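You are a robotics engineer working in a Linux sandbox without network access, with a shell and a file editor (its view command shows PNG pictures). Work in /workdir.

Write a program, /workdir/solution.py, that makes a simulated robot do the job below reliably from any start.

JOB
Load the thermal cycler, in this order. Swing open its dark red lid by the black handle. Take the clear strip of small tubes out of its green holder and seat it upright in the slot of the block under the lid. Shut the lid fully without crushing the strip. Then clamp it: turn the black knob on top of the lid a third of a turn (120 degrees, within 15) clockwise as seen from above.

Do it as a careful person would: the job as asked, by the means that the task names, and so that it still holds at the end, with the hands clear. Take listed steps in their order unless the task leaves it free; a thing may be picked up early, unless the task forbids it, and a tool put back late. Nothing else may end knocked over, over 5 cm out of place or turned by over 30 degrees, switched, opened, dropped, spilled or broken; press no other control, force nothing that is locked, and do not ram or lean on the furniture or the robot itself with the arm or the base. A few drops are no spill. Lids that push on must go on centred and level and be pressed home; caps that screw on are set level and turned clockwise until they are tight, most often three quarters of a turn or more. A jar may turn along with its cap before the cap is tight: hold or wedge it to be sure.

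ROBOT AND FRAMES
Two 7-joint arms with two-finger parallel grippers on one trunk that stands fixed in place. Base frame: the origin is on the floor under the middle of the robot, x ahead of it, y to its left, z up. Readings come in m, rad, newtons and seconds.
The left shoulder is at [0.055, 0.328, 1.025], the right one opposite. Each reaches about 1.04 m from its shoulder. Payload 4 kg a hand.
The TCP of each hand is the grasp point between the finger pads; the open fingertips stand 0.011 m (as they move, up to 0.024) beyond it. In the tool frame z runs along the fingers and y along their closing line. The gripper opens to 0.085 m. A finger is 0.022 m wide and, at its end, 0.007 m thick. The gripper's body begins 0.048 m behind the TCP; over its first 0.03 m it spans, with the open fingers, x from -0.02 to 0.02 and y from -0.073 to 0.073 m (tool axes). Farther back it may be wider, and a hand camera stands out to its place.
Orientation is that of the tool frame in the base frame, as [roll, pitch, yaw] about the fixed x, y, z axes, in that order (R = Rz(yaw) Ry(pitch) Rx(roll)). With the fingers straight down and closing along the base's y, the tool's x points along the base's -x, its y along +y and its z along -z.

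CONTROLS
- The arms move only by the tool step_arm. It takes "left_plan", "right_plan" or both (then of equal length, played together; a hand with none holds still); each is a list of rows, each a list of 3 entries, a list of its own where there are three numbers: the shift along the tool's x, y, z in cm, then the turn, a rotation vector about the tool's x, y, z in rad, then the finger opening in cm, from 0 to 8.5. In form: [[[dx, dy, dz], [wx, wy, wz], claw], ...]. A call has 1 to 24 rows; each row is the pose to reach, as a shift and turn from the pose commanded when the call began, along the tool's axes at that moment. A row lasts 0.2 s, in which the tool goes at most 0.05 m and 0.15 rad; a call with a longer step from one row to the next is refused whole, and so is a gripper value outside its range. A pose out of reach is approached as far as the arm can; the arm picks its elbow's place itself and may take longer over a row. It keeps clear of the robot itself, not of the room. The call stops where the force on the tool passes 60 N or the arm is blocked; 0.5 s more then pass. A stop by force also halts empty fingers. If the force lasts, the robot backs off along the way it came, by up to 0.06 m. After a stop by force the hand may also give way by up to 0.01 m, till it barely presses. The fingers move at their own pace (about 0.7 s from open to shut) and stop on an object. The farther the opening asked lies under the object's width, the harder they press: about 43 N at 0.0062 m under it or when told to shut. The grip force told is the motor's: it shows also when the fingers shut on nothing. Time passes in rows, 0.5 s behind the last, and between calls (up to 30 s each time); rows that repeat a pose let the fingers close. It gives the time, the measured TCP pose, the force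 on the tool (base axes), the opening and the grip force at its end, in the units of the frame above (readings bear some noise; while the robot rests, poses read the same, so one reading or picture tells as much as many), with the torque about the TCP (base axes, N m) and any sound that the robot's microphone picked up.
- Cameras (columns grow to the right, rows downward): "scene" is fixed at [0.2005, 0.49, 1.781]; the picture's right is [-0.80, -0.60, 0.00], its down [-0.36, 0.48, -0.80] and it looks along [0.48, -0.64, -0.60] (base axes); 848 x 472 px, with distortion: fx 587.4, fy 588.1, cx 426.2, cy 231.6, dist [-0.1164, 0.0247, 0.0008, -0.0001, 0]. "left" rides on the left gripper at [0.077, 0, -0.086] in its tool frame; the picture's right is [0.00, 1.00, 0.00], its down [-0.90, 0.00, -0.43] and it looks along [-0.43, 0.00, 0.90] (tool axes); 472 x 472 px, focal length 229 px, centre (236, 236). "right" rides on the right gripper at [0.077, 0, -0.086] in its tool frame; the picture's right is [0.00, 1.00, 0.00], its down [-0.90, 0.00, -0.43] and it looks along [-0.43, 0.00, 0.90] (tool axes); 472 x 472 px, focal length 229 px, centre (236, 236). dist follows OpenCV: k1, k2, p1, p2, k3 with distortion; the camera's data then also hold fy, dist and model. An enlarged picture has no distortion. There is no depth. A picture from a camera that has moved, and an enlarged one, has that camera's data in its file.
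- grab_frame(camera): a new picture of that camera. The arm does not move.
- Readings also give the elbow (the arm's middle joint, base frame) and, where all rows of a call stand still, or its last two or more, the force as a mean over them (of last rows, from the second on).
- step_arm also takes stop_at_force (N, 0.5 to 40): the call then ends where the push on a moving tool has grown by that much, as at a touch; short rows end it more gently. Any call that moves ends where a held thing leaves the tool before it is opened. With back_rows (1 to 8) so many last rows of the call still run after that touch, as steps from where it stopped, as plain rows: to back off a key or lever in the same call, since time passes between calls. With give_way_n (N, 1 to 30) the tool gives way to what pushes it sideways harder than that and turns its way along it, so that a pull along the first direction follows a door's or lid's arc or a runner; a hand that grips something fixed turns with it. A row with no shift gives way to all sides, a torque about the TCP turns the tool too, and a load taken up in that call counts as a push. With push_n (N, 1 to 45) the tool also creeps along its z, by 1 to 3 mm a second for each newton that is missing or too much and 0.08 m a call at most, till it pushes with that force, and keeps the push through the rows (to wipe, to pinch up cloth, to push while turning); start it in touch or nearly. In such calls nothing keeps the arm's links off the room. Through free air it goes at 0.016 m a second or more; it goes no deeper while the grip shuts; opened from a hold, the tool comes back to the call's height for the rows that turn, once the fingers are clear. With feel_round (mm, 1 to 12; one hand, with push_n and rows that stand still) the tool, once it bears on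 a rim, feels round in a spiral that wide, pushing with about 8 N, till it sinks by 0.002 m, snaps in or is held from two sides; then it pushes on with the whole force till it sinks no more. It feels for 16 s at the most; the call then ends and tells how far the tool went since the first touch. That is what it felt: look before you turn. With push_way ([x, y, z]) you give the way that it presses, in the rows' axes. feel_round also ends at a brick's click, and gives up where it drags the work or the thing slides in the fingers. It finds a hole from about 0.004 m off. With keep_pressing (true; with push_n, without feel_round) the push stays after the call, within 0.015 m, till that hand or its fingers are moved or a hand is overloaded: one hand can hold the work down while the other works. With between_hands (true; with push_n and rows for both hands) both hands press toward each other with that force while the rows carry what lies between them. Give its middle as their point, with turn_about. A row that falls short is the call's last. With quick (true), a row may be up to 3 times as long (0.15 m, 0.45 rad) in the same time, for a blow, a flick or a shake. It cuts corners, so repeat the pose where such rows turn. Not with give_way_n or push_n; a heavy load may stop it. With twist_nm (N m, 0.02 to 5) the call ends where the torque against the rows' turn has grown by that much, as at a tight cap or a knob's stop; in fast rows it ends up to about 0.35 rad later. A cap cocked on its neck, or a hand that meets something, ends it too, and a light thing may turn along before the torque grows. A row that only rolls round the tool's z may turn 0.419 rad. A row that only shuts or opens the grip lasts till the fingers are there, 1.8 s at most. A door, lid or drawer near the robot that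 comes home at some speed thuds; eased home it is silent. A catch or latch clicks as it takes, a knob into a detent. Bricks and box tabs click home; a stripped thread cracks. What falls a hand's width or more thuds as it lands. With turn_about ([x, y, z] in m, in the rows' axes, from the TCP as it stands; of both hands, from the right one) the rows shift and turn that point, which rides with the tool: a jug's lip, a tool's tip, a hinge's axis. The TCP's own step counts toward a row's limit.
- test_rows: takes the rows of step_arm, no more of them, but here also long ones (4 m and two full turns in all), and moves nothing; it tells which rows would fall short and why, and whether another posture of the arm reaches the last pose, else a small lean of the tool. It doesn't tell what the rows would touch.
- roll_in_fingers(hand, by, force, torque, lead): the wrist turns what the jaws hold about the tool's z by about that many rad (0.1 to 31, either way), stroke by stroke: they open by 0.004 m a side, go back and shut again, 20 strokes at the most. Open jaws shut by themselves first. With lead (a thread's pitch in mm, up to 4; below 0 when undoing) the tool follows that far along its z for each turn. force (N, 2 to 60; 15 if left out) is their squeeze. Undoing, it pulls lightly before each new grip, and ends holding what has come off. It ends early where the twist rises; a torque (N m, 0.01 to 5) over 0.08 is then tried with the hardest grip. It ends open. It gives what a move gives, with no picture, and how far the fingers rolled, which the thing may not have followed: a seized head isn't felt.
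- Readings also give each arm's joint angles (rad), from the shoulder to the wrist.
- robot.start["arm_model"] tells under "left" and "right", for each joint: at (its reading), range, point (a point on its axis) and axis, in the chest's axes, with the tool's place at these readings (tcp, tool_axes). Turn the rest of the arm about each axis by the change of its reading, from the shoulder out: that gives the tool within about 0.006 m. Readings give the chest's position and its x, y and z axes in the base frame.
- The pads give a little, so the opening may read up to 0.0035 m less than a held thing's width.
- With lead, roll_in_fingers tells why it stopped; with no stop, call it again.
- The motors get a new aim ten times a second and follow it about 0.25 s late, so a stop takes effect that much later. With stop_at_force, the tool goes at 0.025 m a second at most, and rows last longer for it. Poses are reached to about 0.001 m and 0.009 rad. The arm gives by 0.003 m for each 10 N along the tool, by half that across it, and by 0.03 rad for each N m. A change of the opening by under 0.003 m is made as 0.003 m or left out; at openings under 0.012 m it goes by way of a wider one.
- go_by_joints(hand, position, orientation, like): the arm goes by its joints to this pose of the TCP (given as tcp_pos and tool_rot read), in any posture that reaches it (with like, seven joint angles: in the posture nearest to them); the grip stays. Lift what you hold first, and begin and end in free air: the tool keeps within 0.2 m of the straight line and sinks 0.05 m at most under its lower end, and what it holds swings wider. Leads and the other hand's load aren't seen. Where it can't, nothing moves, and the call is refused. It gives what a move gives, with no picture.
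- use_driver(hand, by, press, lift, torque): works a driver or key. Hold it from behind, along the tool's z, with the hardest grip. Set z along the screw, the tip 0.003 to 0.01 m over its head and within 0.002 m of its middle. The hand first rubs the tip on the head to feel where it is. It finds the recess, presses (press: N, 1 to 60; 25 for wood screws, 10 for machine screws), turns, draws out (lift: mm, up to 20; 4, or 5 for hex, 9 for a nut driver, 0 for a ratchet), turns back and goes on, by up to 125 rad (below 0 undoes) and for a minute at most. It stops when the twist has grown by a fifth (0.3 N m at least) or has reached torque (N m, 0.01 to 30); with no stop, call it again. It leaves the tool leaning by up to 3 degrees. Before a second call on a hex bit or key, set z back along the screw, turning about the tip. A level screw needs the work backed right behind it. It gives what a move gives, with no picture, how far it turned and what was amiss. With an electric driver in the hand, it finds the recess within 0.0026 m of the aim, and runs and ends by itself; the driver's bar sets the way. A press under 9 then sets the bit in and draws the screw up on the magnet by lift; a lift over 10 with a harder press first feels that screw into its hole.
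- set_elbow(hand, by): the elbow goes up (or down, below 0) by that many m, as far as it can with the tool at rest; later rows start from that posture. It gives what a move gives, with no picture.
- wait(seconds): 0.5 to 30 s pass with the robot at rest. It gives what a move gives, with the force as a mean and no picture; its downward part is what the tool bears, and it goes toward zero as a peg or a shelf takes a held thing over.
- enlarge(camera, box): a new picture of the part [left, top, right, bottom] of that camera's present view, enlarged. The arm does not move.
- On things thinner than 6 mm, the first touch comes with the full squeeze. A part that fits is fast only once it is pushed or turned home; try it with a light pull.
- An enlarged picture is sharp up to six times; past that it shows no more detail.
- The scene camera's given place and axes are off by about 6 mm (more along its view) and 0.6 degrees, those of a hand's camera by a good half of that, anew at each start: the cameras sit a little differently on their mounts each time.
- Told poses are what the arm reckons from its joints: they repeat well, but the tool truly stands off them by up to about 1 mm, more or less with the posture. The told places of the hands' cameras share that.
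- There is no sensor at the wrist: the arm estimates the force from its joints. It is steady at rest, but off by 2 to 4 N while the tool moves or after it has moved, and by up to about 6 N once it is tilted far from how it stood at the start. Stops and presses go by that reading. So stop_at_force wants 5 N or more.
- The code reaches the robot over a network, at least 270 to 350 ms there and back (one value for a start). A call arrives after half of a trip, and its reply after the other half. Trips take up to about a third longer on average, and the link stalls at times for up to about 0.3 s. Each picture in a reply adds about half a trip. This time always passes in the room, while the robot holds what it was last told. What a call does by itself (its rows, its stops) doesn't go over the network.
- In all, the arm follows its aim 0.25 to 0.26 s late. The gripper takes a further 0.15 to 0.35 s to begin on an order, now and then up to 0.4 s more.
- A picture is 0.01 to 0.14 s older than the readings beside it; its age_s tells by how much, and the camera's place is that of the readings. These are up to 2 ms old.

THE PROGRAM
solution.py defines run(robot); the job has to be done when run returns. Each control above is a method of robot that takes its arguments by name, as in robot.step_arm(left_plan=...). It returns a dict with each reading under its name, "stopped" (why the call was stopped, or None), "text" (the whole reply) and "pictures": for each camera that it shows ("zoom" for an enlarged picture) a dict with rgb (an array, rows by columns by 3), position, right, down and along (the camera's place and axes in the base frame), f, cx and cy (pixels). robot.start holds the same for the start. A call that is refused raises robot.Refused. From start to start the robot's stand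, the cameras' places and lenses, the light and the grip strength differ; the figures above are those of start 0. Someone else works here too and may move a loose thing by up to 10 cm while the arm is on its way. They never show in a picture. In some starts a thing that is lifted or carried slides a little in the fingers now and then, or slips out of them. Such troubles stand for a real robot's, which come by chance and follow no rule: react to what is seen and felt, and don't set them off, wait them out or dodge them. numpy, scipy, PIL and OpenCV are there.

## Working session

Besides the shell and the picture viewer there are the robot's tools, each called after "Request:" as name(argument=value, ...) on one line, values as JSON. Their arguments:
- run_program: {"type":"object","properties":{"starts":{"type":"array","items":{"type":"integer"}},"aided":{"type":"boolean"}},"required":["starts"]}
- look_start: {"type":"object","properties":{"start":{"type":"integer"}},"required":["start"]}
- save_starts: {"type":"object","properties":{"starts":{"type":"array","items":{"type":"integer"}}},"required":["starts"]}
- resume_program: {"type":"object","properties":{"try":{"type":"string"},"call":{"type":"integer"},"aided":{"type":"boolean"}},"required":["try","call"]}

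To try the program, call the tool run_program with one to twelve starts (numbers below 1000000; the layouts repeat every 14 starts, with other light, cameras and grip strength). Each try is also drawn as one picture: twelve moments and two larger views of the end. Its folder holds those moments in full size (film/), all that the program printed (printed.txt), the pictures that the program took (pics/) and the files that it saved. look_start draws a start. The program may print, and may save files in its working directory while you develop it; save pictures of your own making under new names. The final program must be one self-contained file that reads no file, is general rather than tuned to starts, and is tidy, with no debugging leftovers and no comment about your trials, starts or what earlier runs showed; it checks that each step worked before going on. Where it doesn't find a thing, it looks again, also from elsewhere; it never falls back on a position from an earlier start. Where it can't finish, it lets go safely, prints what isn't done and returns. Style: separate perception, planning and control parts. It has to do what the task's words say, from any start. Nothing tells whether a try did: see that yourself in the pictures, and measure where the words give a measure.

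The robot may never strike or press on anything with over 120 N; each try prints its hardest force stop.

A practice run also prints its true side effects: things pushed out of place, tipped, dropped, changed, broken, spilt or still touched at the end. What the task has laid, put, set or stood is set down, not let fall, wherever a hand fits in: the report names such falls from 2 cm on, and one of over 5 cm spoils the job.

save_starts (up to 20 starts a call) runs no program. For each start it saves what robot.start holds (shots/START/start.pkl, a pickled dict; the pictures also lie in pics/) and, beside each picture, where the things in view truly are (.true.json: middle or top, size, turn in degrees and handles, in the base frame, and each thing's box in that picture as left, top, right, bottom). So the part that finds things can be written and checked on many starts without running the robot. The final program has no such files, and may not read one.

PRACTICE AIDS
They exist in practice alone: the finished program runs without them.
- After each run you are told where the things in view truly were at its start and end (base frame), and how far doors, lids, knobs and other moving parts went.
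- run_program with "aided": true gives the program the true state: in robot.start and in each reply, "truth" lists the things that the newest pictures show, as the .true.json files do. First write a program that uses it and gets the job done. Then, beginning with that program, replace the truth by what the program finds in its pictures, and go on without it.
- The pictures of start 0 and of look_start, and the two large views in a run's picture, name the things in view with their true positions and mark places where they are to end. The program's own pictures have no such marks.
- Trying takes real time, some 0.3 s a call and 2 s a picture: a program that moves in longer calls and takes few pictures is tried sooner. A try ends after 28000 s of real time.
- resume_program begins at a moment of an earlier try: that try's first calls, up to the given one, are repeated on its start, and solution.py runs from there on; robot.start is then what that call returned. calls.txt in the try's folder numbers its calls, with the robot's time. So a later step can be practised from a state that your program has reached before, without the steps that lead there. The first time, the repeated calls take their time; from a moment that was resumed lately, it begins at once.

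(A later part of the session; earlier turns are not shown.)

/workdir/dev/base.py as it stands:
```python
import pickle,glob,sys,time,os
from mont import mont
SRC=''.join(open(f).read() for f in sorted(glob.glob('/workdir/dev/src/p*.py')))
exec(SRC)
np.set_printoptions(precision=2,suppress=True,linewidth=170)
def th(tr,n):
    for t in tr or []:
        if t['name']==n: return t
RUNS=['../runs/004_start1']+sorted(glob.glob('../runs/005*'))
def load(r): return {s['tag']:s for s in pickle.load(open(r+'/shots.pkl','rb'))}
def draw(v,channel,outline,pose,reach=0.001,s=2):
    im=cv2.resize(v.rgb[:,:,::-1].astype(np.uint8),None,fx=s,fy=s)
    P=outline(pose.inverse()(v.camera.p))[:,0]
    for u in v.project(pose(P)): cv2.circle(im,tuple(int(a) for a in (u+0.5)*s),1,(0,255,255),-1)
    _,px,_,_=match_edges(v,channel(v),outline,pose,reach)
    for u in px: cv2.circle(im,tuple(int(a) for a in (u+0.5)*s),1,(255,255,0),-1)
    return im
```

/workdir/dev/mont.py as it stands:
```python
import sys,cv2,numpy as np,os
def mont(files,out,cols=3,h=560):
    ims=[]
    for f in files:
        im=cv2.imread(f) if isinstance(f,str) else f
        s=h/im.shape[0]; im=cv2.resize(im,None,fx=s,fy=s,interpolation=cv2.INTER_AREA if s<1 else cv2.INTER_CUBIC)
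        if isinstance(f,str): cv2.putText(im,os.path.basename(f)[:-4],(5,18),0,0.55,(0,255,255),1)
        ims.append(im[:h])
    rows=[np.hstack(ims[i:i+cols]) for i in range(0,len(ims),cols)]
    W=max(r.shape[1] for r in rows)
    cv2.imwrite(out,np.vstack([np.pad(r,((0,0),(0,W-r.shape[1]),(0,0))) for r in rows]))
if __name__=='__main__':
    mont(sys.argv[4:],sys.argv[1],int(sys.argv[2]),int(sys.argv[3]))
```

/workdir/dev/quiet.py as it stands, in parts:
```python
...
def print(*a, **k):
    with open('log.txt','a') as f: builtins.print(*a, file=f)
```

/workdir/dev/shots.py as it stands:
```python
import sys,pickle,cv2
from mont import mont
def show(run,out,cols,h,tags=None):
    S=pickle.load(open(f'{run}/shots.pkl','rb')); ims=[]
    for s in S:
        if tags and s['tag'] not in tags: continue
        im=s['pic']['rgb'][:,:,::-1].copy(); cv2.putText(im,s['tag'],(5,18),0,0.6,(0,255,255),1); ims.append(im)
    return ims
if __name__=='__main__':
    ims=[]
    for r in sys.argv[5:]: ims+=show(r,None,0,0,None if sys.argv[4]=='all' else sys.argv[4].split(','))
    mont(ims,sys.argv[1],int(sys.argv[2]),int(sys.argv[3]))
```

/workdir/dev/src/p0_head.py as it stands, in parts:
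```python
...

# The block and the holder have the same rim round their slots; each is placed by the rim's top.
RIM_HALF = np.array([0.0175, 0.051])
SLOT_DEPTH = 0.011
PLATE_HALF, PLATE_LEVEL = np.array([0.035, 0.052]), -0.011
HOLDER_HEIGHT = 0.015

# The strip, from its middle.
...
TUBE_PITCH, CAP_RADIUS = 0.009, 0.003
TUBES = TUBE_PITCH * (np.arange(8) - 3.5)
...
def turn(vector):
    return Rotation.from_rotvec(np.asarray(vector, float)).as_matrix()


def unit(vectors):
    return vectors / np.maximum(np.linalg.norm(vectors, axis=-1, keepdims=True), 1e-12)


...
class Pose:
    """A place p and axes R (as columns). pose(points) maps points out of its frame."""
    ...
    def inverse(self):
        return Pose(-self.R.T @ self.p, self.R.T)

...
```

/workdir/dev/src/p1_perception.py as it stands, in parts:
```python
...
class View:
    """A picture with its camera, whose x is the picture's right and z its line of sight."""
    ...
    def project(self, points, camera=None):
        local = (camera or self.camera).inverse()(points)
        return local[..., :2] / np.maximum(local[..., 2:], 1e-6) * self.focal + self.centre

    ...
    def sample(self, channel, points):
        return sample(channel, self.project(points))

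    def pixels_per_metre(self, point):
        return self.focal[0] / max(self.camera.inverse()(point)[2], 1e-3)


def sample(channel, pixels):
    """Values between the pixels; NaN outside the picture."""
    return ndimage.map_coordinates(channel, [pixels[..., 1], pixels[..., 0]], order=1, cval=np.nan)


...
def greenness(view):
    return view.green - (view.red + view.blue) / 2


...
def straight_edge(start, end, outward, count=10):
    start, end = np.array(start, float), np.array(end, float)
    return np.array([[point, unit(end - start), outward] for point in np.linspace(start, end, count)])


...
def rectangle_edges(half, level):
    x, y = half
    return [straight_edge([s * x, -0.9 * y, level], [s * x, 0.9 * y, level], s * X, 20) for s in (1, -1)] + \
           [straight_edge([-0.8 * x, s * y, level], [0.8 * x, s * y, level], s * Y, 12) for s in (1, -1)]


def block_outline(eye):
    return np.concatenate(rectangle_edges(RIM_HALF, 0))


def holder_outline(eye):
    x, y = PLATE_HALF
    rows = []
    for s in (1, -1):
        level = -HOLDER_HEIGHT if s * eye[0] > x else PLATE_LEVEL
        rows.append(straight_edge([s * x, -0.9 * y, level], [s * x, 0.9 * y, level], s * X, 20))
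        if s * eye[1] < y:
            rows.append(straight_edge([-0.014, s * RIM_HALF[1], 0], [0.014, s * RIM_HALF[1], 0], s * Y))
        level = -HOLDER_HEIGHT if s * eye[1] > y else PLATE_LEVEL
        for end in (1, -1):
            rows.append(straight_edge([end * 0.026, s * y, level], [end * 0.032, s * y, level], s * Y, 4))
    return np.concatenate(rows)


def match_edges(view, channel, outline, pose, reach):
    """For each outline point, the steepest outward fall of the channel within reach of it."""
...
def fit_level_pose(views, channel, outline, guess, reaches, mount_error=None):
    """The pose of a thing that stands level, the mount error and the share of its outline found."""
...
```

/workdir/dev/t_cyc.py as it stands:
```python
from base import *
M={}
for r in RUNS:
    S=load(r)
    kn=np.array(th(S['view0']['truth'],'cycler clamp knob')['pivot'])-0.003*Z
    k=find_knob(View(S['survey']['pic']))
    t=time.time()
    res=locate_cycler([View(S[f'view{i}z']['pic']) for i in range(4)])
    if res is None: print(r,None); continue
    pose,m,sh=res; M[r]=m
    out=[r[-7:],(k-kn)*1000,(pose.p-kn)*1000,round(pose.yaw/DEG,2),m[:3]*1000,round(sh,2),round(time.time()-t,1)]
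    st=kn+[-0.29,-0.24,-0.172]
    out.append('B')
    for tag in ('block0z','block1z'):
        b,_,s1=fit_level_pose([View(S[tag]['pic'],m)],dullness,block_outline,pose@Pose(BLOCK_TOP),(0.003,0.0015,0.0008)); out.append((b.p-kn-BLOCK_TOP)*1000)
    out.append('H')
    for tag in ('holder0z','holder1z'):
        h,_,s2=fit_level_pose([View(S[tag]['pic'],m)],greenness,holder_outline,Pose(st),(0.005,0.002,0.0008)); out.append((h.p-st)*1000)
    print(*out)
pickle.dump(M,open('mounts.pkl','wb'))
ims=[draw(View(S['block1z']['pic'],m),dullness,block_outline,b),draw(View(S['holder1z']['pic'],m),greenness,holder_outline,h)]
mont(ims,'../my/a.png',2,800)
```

View /workdir/my/b.png

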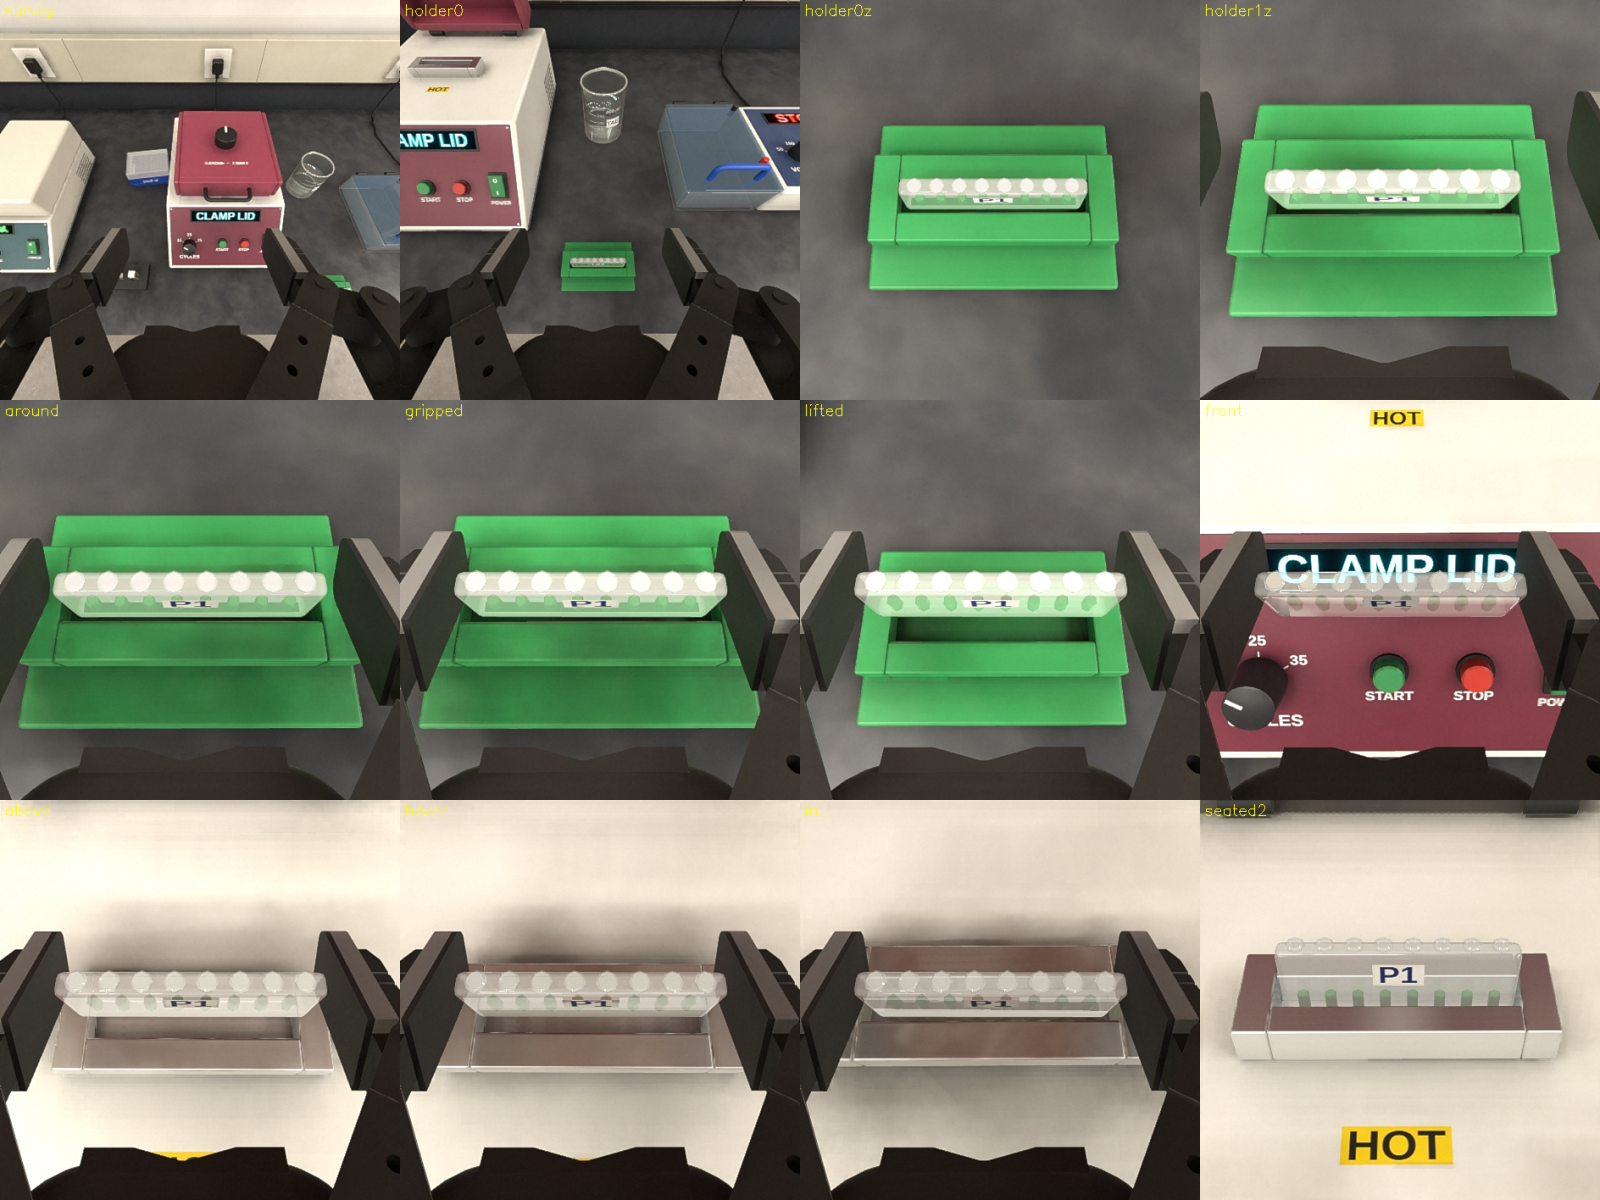

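```bash
cd /workdir/dev; cat > t_hdims.py <<'EOF'
from base import *
M=pickle.load(open('mounts.pkl','rb'))
import json
S=load(RUNS[1]); print(th(S['holder1z']['truth'],'strip holder')); print(th(S['holder1z']['truth'],'reaction tube strip'))
# per view: offsets of each edge family from the model, at the true pose corrected by the caps-free common offset
def fam(name,y=0.052,x=0.035,yr=0.052):
    if name=='far': return lambda e: straight_edge([x,-.9*y,-.011],[x,.9*y,-.011],X,20)
    if name=='near': return lambda e: straight_edge([-x,-.9*y,-.015],[-x,.9*y,-.015],-X,20)
    if name=='rimL': return lambda e: straight_edge([-.014,yr,0],[.014,yr,0],Y,20)
    if name=='rimR': return lambda e: straight_edge([-.014,-yr,0],[.014,-yr,0],-Y,20)
    if name=='plL': return lambda e: straight_edge([-.032,y,-.011],[-.026,y,-.011],Y,20)
    if name=='plR': return lambda e: straight_edge([-.032,-y,-.011],[-.026,-y,-.011],-Y,20)
for tag in ('holder0z','holder1z'):
  A=[]
  for r in RUNS:
    S=load(r); v=View(S[tag]['pic'],M[r]); t=th(S[tag]['truth'],'strip holder')
    pose=Pose([t['centre'][0],t['centre'][1],0.925]); row=[]
    for n in ('far','near','rimL','rimR','plL','plR'):
        P,px,nm,_=match_edges(v,greenness(v),fam(n),pose,0.004)
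        row.append(np.median(np.sum((px-v.project(pose(P)))*nm,1))/v.pixels_per_metre(pose(P.mean(0)))*1000)
    A.append(row)
  A=np.array(A); print(tag,A.mean(0),A.std(0), 'sum',(A[:,0::2]+A[:,1::2]).mean(0)/2,(A[:,0::2]+A[:,1::2]).std(0)/2, v.pixels_per_metre(pose.p), pose.inverse()(v.camera.p))
EOF
python t_hdims.py
```

```text
{'name': 'strip holder', 'centre': [0.56, -0.15, 0.917], 'size': [0.104, 0.07, 0.015], 'yaw': -90.0, 'tilt': 0, 'foot_top_z': [0.91, 0.925]}
{'name': 'reaction tube strip', 'centre': [0.56, -0.15, 0.929], 'size': [0.076, 0.007, 0.03], 'yaw': -90.0, 'tilt': 0, 'foot_top_z': [0.914, 0.944]}
holder0z [-0.32 -0.54 -0.09 -0.04 -0.36 -0.26] [0.79 0.74 0.68 0.72 0.65 0.7 ] sum [-0.43 -0.06 -0.31] [0.07 0.12 0.12] 2851.5272529175695 [-0.05  0.    0.28]
holder1z [-0.1  -0.68  0.11 -0.38 -0.25 -0.7 ] [0.64 0.65 0.65 0.65 0.6  0.61] sum [-0.39 -0.13 -0.48] [0.12 0.2  0.18] 3772.316214655222 [-0.02  0.    0.17]
```

```bash
cd /workdir/dev; python - <<'EOF'
import re
s=open('src/p0_head.py').read()
s=s.replace('''# The block and the holder have the same rim round their slots; each is placed by the rim's top.
RIM_HALF = np.array([0.0175, 0.051])
SLOT_DEPTH = 0.011
PLATE_HALF, PLATE_LEVEL = np.array([0.035, 0.052]), -0.011
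HOLDER_HEIGHT = 0.015
''','''# The block and the holder, each from the top of the rim round its slot.
BLOCK_HALF = np.array([0.0175, 0.051])
SLOT_DEPTH = 0.011
HOLDER_HALF, HOLDER_HEIGHT = np.array([0.0346, 0.0518]), 0.015
''')
open('src/p0_head.py','w').write(s)
s=open('src/p1_perception.py').read()
s=s.replace('rectangle_edges(RIM_HALF, 0)','rectangle_edges(BLOCK_HALF, 0)').replace('x, y = PLATE_HALF','x, y = HOLDER_HALF').replace('PLATE_LEVEL','-SLOT_DEPTH').replace('s * RIM_HALF[1]','s * y')
open('src/p1_perception.py','w').write(s)
EOF
python t_cyc.py | sed 's/.*B/B/'
cat > t_comb.py <<'EOF'
from base import *
M=pickle.load(open('mounts.pkl','rb'))
ALONG=np.arange(-0.036,0.0361,0.00075); ACROSS=np.arange(-0.0045,0.0046,0.00075)
def row_match(view,channel,middle,along,width):
    across=unit(np.cross(along,middle-view.camera.p))
    patch=view.sample(channel,middle+ALONG[:,None,None]*along+ACROSS[None,:,None]*across)
    patch=np.nan_to_num(patch-np.nanmean(patch,axis=0))
    w=np.exp(-0.5*(ACROSS/width)**2); w/=w.sum()
    return 2*np.mean(np.cos(2*np.pi*(ALONG-TUBES[0])/TUBE_PITCH)*(patch@w))
def fit_row(view,channel,middle,width):
    f=lambda n: -row_match(view,channel,middle+n[:3]/1000,unit(Y+n[3]*0.02*X),width)
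    r=minimize(f,np.zeros(4),method='Nelder-Mead',options=dict(initial_simplex=np.r_[np.zeros((1,4)),np.eye(4)],xatol=0.02,fatol=0.005))
    return r.x,-r.fun
for tag in ('holder0z','holder1z','around','lifted','up','front','above','hover','in','seated','seated2'):
  A=[];B=[]
  for r in RUNS:
    S=load(r)
    if tag not in S: continue
    v=View(S[tag]['pic'],M[r]); t=th(S[tag]['truth'],'reaction tube strip')
    if t is None or '11' in r: continue
    c=np.array(t['centre'])
    n,sc=fit_row(v,v.green,c+0.015*Z,0.002); A.append(np.r_[n,sc])
    n,sc=fit_row(v,greenness(v),c-0.010*Z,0.002); B.append(np.r_[n,sc])
  A=np.array(A);B=np.array(B); print(f'{tag:9s}caps',A.mean(0),A.std(0),round(A[:,4].min(),1),'\n         cols',B.mean(0),B.std(0),round(B[:,4].min(),1))
EOF
python t_comb.py
```

```text
B [-0.59  0.21  1.46] [0.18 0.35 0.36] H [-0.61  0.41 -0.02] [-0.3   0.5  -0.22]
B [1.19 0.98 0.85] [1.88 1.26 0.14] H [ 1.15  0.98 -0.11] [ 1.47  1.3  -0.24]
B [0.46 0.62 2.88] [1.14 0.71 2.24] H [ 0.33 -0.15  0.56] [0.72 0.36 0.55]
B [-0.27  0.43 -0.4 ] [ 0.3   0.8  -0.91] H [-0.66  0.7  -1.03] [-0.15  0.72 -1.15]
B [0.48 0.16 2.3 ] [1.31 0.4  1.62] H [0.25 0.17 0.24] [0.35 0.09 0.2 ]
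B [ 0.76 -0.84  2.53] [ 1.61 -0.51  2.1 ] H [ 0.32 -1.32  0.81] [ 0.69 -0.86  0.76]
B [0.19 0.45 2.11] [0.8  0.69 1.22] H [-0.18  0.32 -0.15] [-0.07  0.9  -0.17]
B [-0.86  1.49  1.5 ] [-0.25  1.53  1.21] H [-0.85  1.03  0.67] [-0.61  1.11  0.57]
B [-0.31 -1.48  0.16] [ 0.67 -1.15 -0.11] H [-1.02 -0.38 -1.75] [-0.28 -0.46 -1.84]
B [ 0.46 -0.37  1.3 ] [ 1.2  -0.56  0.61] H [ 0.15 -0.65 -0.45] [ 0.62 -0.32 -0.45]
B [1.02 0.48 3.62] [1.72 0.81 3.47] H [ 0.63 -0.42  0.58] [0.73 0.2  0.39]
B [ 0.61 -0.16  2.35] [1.11 0.03 1.48] H [ 0.45 -0.6   0.96] [ 0.43 -0.15  0.46]
B [ 0.81 -0.59  1.06] [ 1.4  -0.37  0.61] H [ 0.89 -0.69  0.45] [ 0.61 -0.19 -0.22]
holder0z caps [ 0.9  -0.04  0.94  0.05 14.08] [0.6  0.69 0.8  0.32 4.08] 5.1 
         cols [ 0.88 -0.11  2.3  -0.16  6.69] [0.72 0.72 0.81 0.15 0.81] 5.2
holder1z caps [ 1.48  0.27  1.05 -0.28 14.73] [0.87 0.64 0.41 0.93 4.04] 5.5 
         cols [ 0.97  0.19  3.12 -0.29  6.01] [0.64 0.64 0.67 0.31 0.59] 4.7
around   caps [ 1.47  0.68  2.57 -0.63 14.49] [1.07 1.15 2.62 2.07 4.13] 7.1 
         cols [ 1.37  0.27  2.42 -0.05  6.39] [0.51 0.75 0.79 0.12 0.89] 4.8
lifted   caps [ 1.46  0.69  2.56 -1.58 15.93] [2.95 0.9  3.1  2.27 3.05] 9.7 
         cols [ 1.13  0.27 -0.53  0.    6.81] [0.68 0.76 0.89 0.37 2.14] 5.4
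up       caps [ 0.21  0.29  6.11 -0.01 21.31] [0.92 0.58 1.16 0.93 1.71] 19.2 
         cols [1.22 0.18 1.07 0.02 5.8 ] [0.75 0.57 0.9  0.67 1.02] 3.1
front    caps [ 4.61 -0.12  4.53  0.75 40.2 ] [1.69 0.92 2.81 1.13 8.76] 14.8 
         cols [1.12 0.12 3.12 0.16 3.98] [0.49 1.06 1.   0.37 0.38] 3.5
above    caps [ 0.91  0.34  4.31 -0.23 17.98] [0.91 0.8  1.7  2.76 1.68] 15.3 
         cols [ 0.67  0.09  2.15 -0.47  2.24] [1.04 0.66 0.91 0.7  0.33] 1.7
hover    caps [ 0.69  0.34  4.94 -0.53 17.39] [0.91 0.96 1.36 1.7  1.5 ] 14.3 
         cols [ 0.8   0.09  2.64 -0.47  2.03] [0.87 0.94 1.02 0.38 0.34] 1.5
in       caps [ 0.29  0.53  5.3  -1.51 16.67] [0.59 0.87 1.63 1.52 1.76] 14.0 
         cols [ 1.01  0.39  4.61 -0.01  1.61] [0.52 0.92 0.93 0.35 0.32] 1.1
seated   caps [ 0.96  0.37  1.88  0.17 11.08] [0.59 0.78 1.31 0.38 0.95] 9.2 
         cols [ 1.1   0.2   3.89 -0.03  3.62] [0.55 0.72 1.01 0.29 0.45] 2.6
seated2  caps [-0.29 -0.65 -8.04  4.17  8.43] [ 3.86  2.96 10.41  7.44  6.75] 0.6 
         cols [1.49 0.09 3.73 0.02 7.48] [0.57 1.02 1.02 0.33 0.54] 6.4
```

```bash
cd /workdir/dev; cat > t_crop.py <<'EOF'
from base import *
M=pickle.load(open('mounts.pkl','rb'))
ims=[]
for r,tags in ((RUNS[1],('up','above','hover','holder1z')),(RUNS[7],('up','above','hover','holder1z'))):
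  S=load(r)
  for tag in tags:
    v=View(S[tag]['pic'],M[r]); c=np.array(th(S[tag]['truth'],'reaction tube strip')['centre'])
    u=v.project(c+0.005*Z); im=S[tag]['pic']['rgb'][int(u[1])-55:int(u[1])+55,46:426,::-1]
    ims.append(cv2.resize(im,None,fx=2.1,fy=2.1,interpolation=cv2.INTER_CUBIC))
mont([ims[i] for i in (0,4,1,5,2,6,3,7)],'../my/a.png',2,231)
EOF
python t_crop.py
```

```text
(no output)
```

View /workdir/my/a.png

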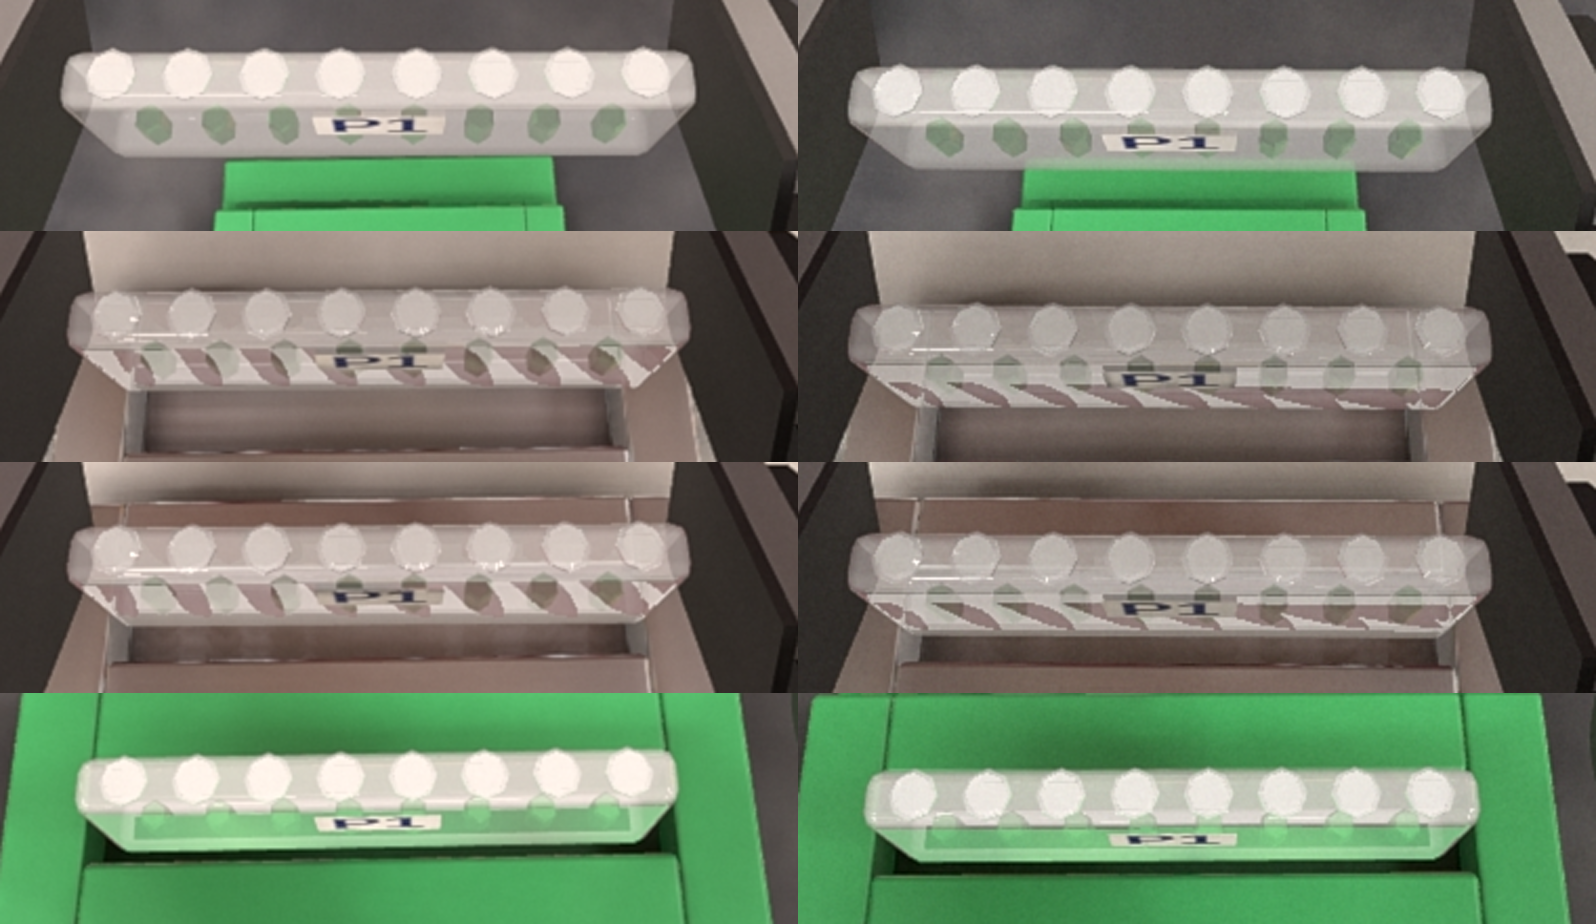

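```bash
cd /workdir/dev; cat > t_comb.py <<'EOF'
from base import *
M=pickle.load(open('mounts.pkl','rb'))
ALONG=np.arange(-0.0315+0.000375,0.0315,0.00075); ACROSS=np.arange(-0.0045,0.0046,0.00075)
def row_match(view,channel,middle,along,width):
    across=unit(np.cross(along,middle-view.camera.p))
    patch=view.sample(channel,middle+ALONG[:,None,None]*along+ACROSS[None,:,None]*across)
    patch=np.nan_to_num(patch-np.nanmean(patch,axis=0))
    w=np.exp(-0.5*(ACROSS/width)**2); w/=w.sum()
    return 2*np.mean(np.cos(2*np.pi*(ALONG-TUBES[0])/TUBE_PITCH)*(patch@w))
def fit_row(view,channel,middle,width):
    f=lambda n: -row_match(view,channel,middle+n[:3]/1000,unit(Y+n[3]*0.02*X),width)
    r=minimize(f,np.zeros(4),method='Nelder-Mead',options=dict(initial_simplex=np.r_[np.zeros((1,4)),np.eye(4)],xatol=0.02,fatol=0.005))
    return r.x,-r.fun
def caps_outline(eye):
    rows=[]
    for y in TUBES:
        for a in np.arange(0,360,30)*DEG:
            o=turn(a*Z)@X
            rows.append([y*Y+0.0028*o,np.cross(Z,o),o])
    return np.array(rows)
for tag in ('holder0z','holder1z','around','lifted','up','above','hover','in','seated'):
  A=[];B=[]
  for r in RUNS:
    S=load(r)
    if tag not in S: continue
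    v=View(S[tag]['pic'],M[r]); t=th(S[tag]['truth'],'reaction tube strip')
    if t is None or '11' in r: continue
    c=np.array(t['centre'])
    n,sc=fit_row(v,v.grey,c+0.015*Z,0.002); A.append(np.r_[n,sc])
    p,_,sh=fit_level_pose([v],lambda v:v.grey,caps_outline,Pose(c+0.015*Z+n[:3]/1000),(0.0015,0.0008)); B.append(np.r_[(p.p-c-0.015*Z)*1000,p.yaw/0.02,sh])
  A=np.array(A);B=np.array(B); print(f'{tag:9s}comb',A.mean(0),A.std(0),round(A[:,4].min(),1),'\n         edge',B.mean(0),B.std(0),round(B[:,4].min(),1))
EOF
python t_comb.py
```

```text
holder0z comb [ 1.16 -0.04  1.44 -0.05 15.9 ] [0.69 0.71 0.63 0.28 3.71] 7.7 
         edge [ 0.73 -0.04  1.11 -0.01  0.91] [0.6  0.7  0.67 0.07 0.06] 0.8
holder1z comb [ 1.4   0.27  1.67 -0.11 16.35] [0.66 0.67 0.56 0.41 4.  ] 7.2 
         edge [ 0.94  0.28  1.33 -0.05  0.89] [0.53 0.66 0.64 0.07 0.12] 0.5
around   comb [ 1.62  0.36  1.63 -0.46 16.18] [0.72 0.75 0.7  0.39 4.5 ] 6.6 
         edge [1.17 0.43 1.33 0.01 0.9 ] [0.75 0.82 0.76 0.07 0.27] 0.0
lifted   comb [ 2.13  0.37  1.06 -0.29 14.92] [0.92 0.77 0.82 0.51 3.81] 6.7 
         edge [ 1.41  0.29  0.84 -0.01  0.87] [1.07 0.76 1.2  0.18 0.27] 0.0
up       comb [ 1.84  0.28  1.53  0.01 16.83] [0.84 0.59 0.57 0.4  2.26] 13.2 
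         edge [ 1.2   0.3   1.31 -0.11  0.99] [0.74 0.61 0.56 0.31 0.01] 1.0
above    comb [ 1.62  0.3   1.16 -0.08 12.71] [0.6  0.84 0.94 0.83 1.12] 11.0 
         edge [ 1.06  0.3   1.17 -0.05  0.88] [0.58 0.84 1.   0.21 0.06] 0.8
hover    comb [ 1.51  0.3   1.5  -0.33 12.73] [0.66 0.98 0.82 0.6  1.19] 10.6 
         edge [ 0.99  0.28  1.34 -0.03  0.85] [0.59 1.   0.88 0.28 0.07] 0.7
in       comb [ 1.18  0.5   1.58 -0.48 11.95] [0.59 0.92 1.06 0.44 1.05] 10.7 
         edge [ 1.06  0.52  1.37 -0.08  0.86] [0.52 0.94 0.94 0.29 0.06] 0.7
seated   comb [ 0.99  0.3   2.08 -0.03 10.8 ] [0.68 0.76 1.09 0.16 0.94] 8.8 
         edge [ 1.16  0.28  1.02 -0.17  0.86] [0.53 0.75 1.06 0.27 0.06] 0.8
```

```bash
cd /workdir/dev; python shots.py ../my/b.png 5 320 view0z,view3z,openlid,prehandle,prehandlez,shut,knob,knobheld ../runs/005_start4
```

```text
(no output)
```

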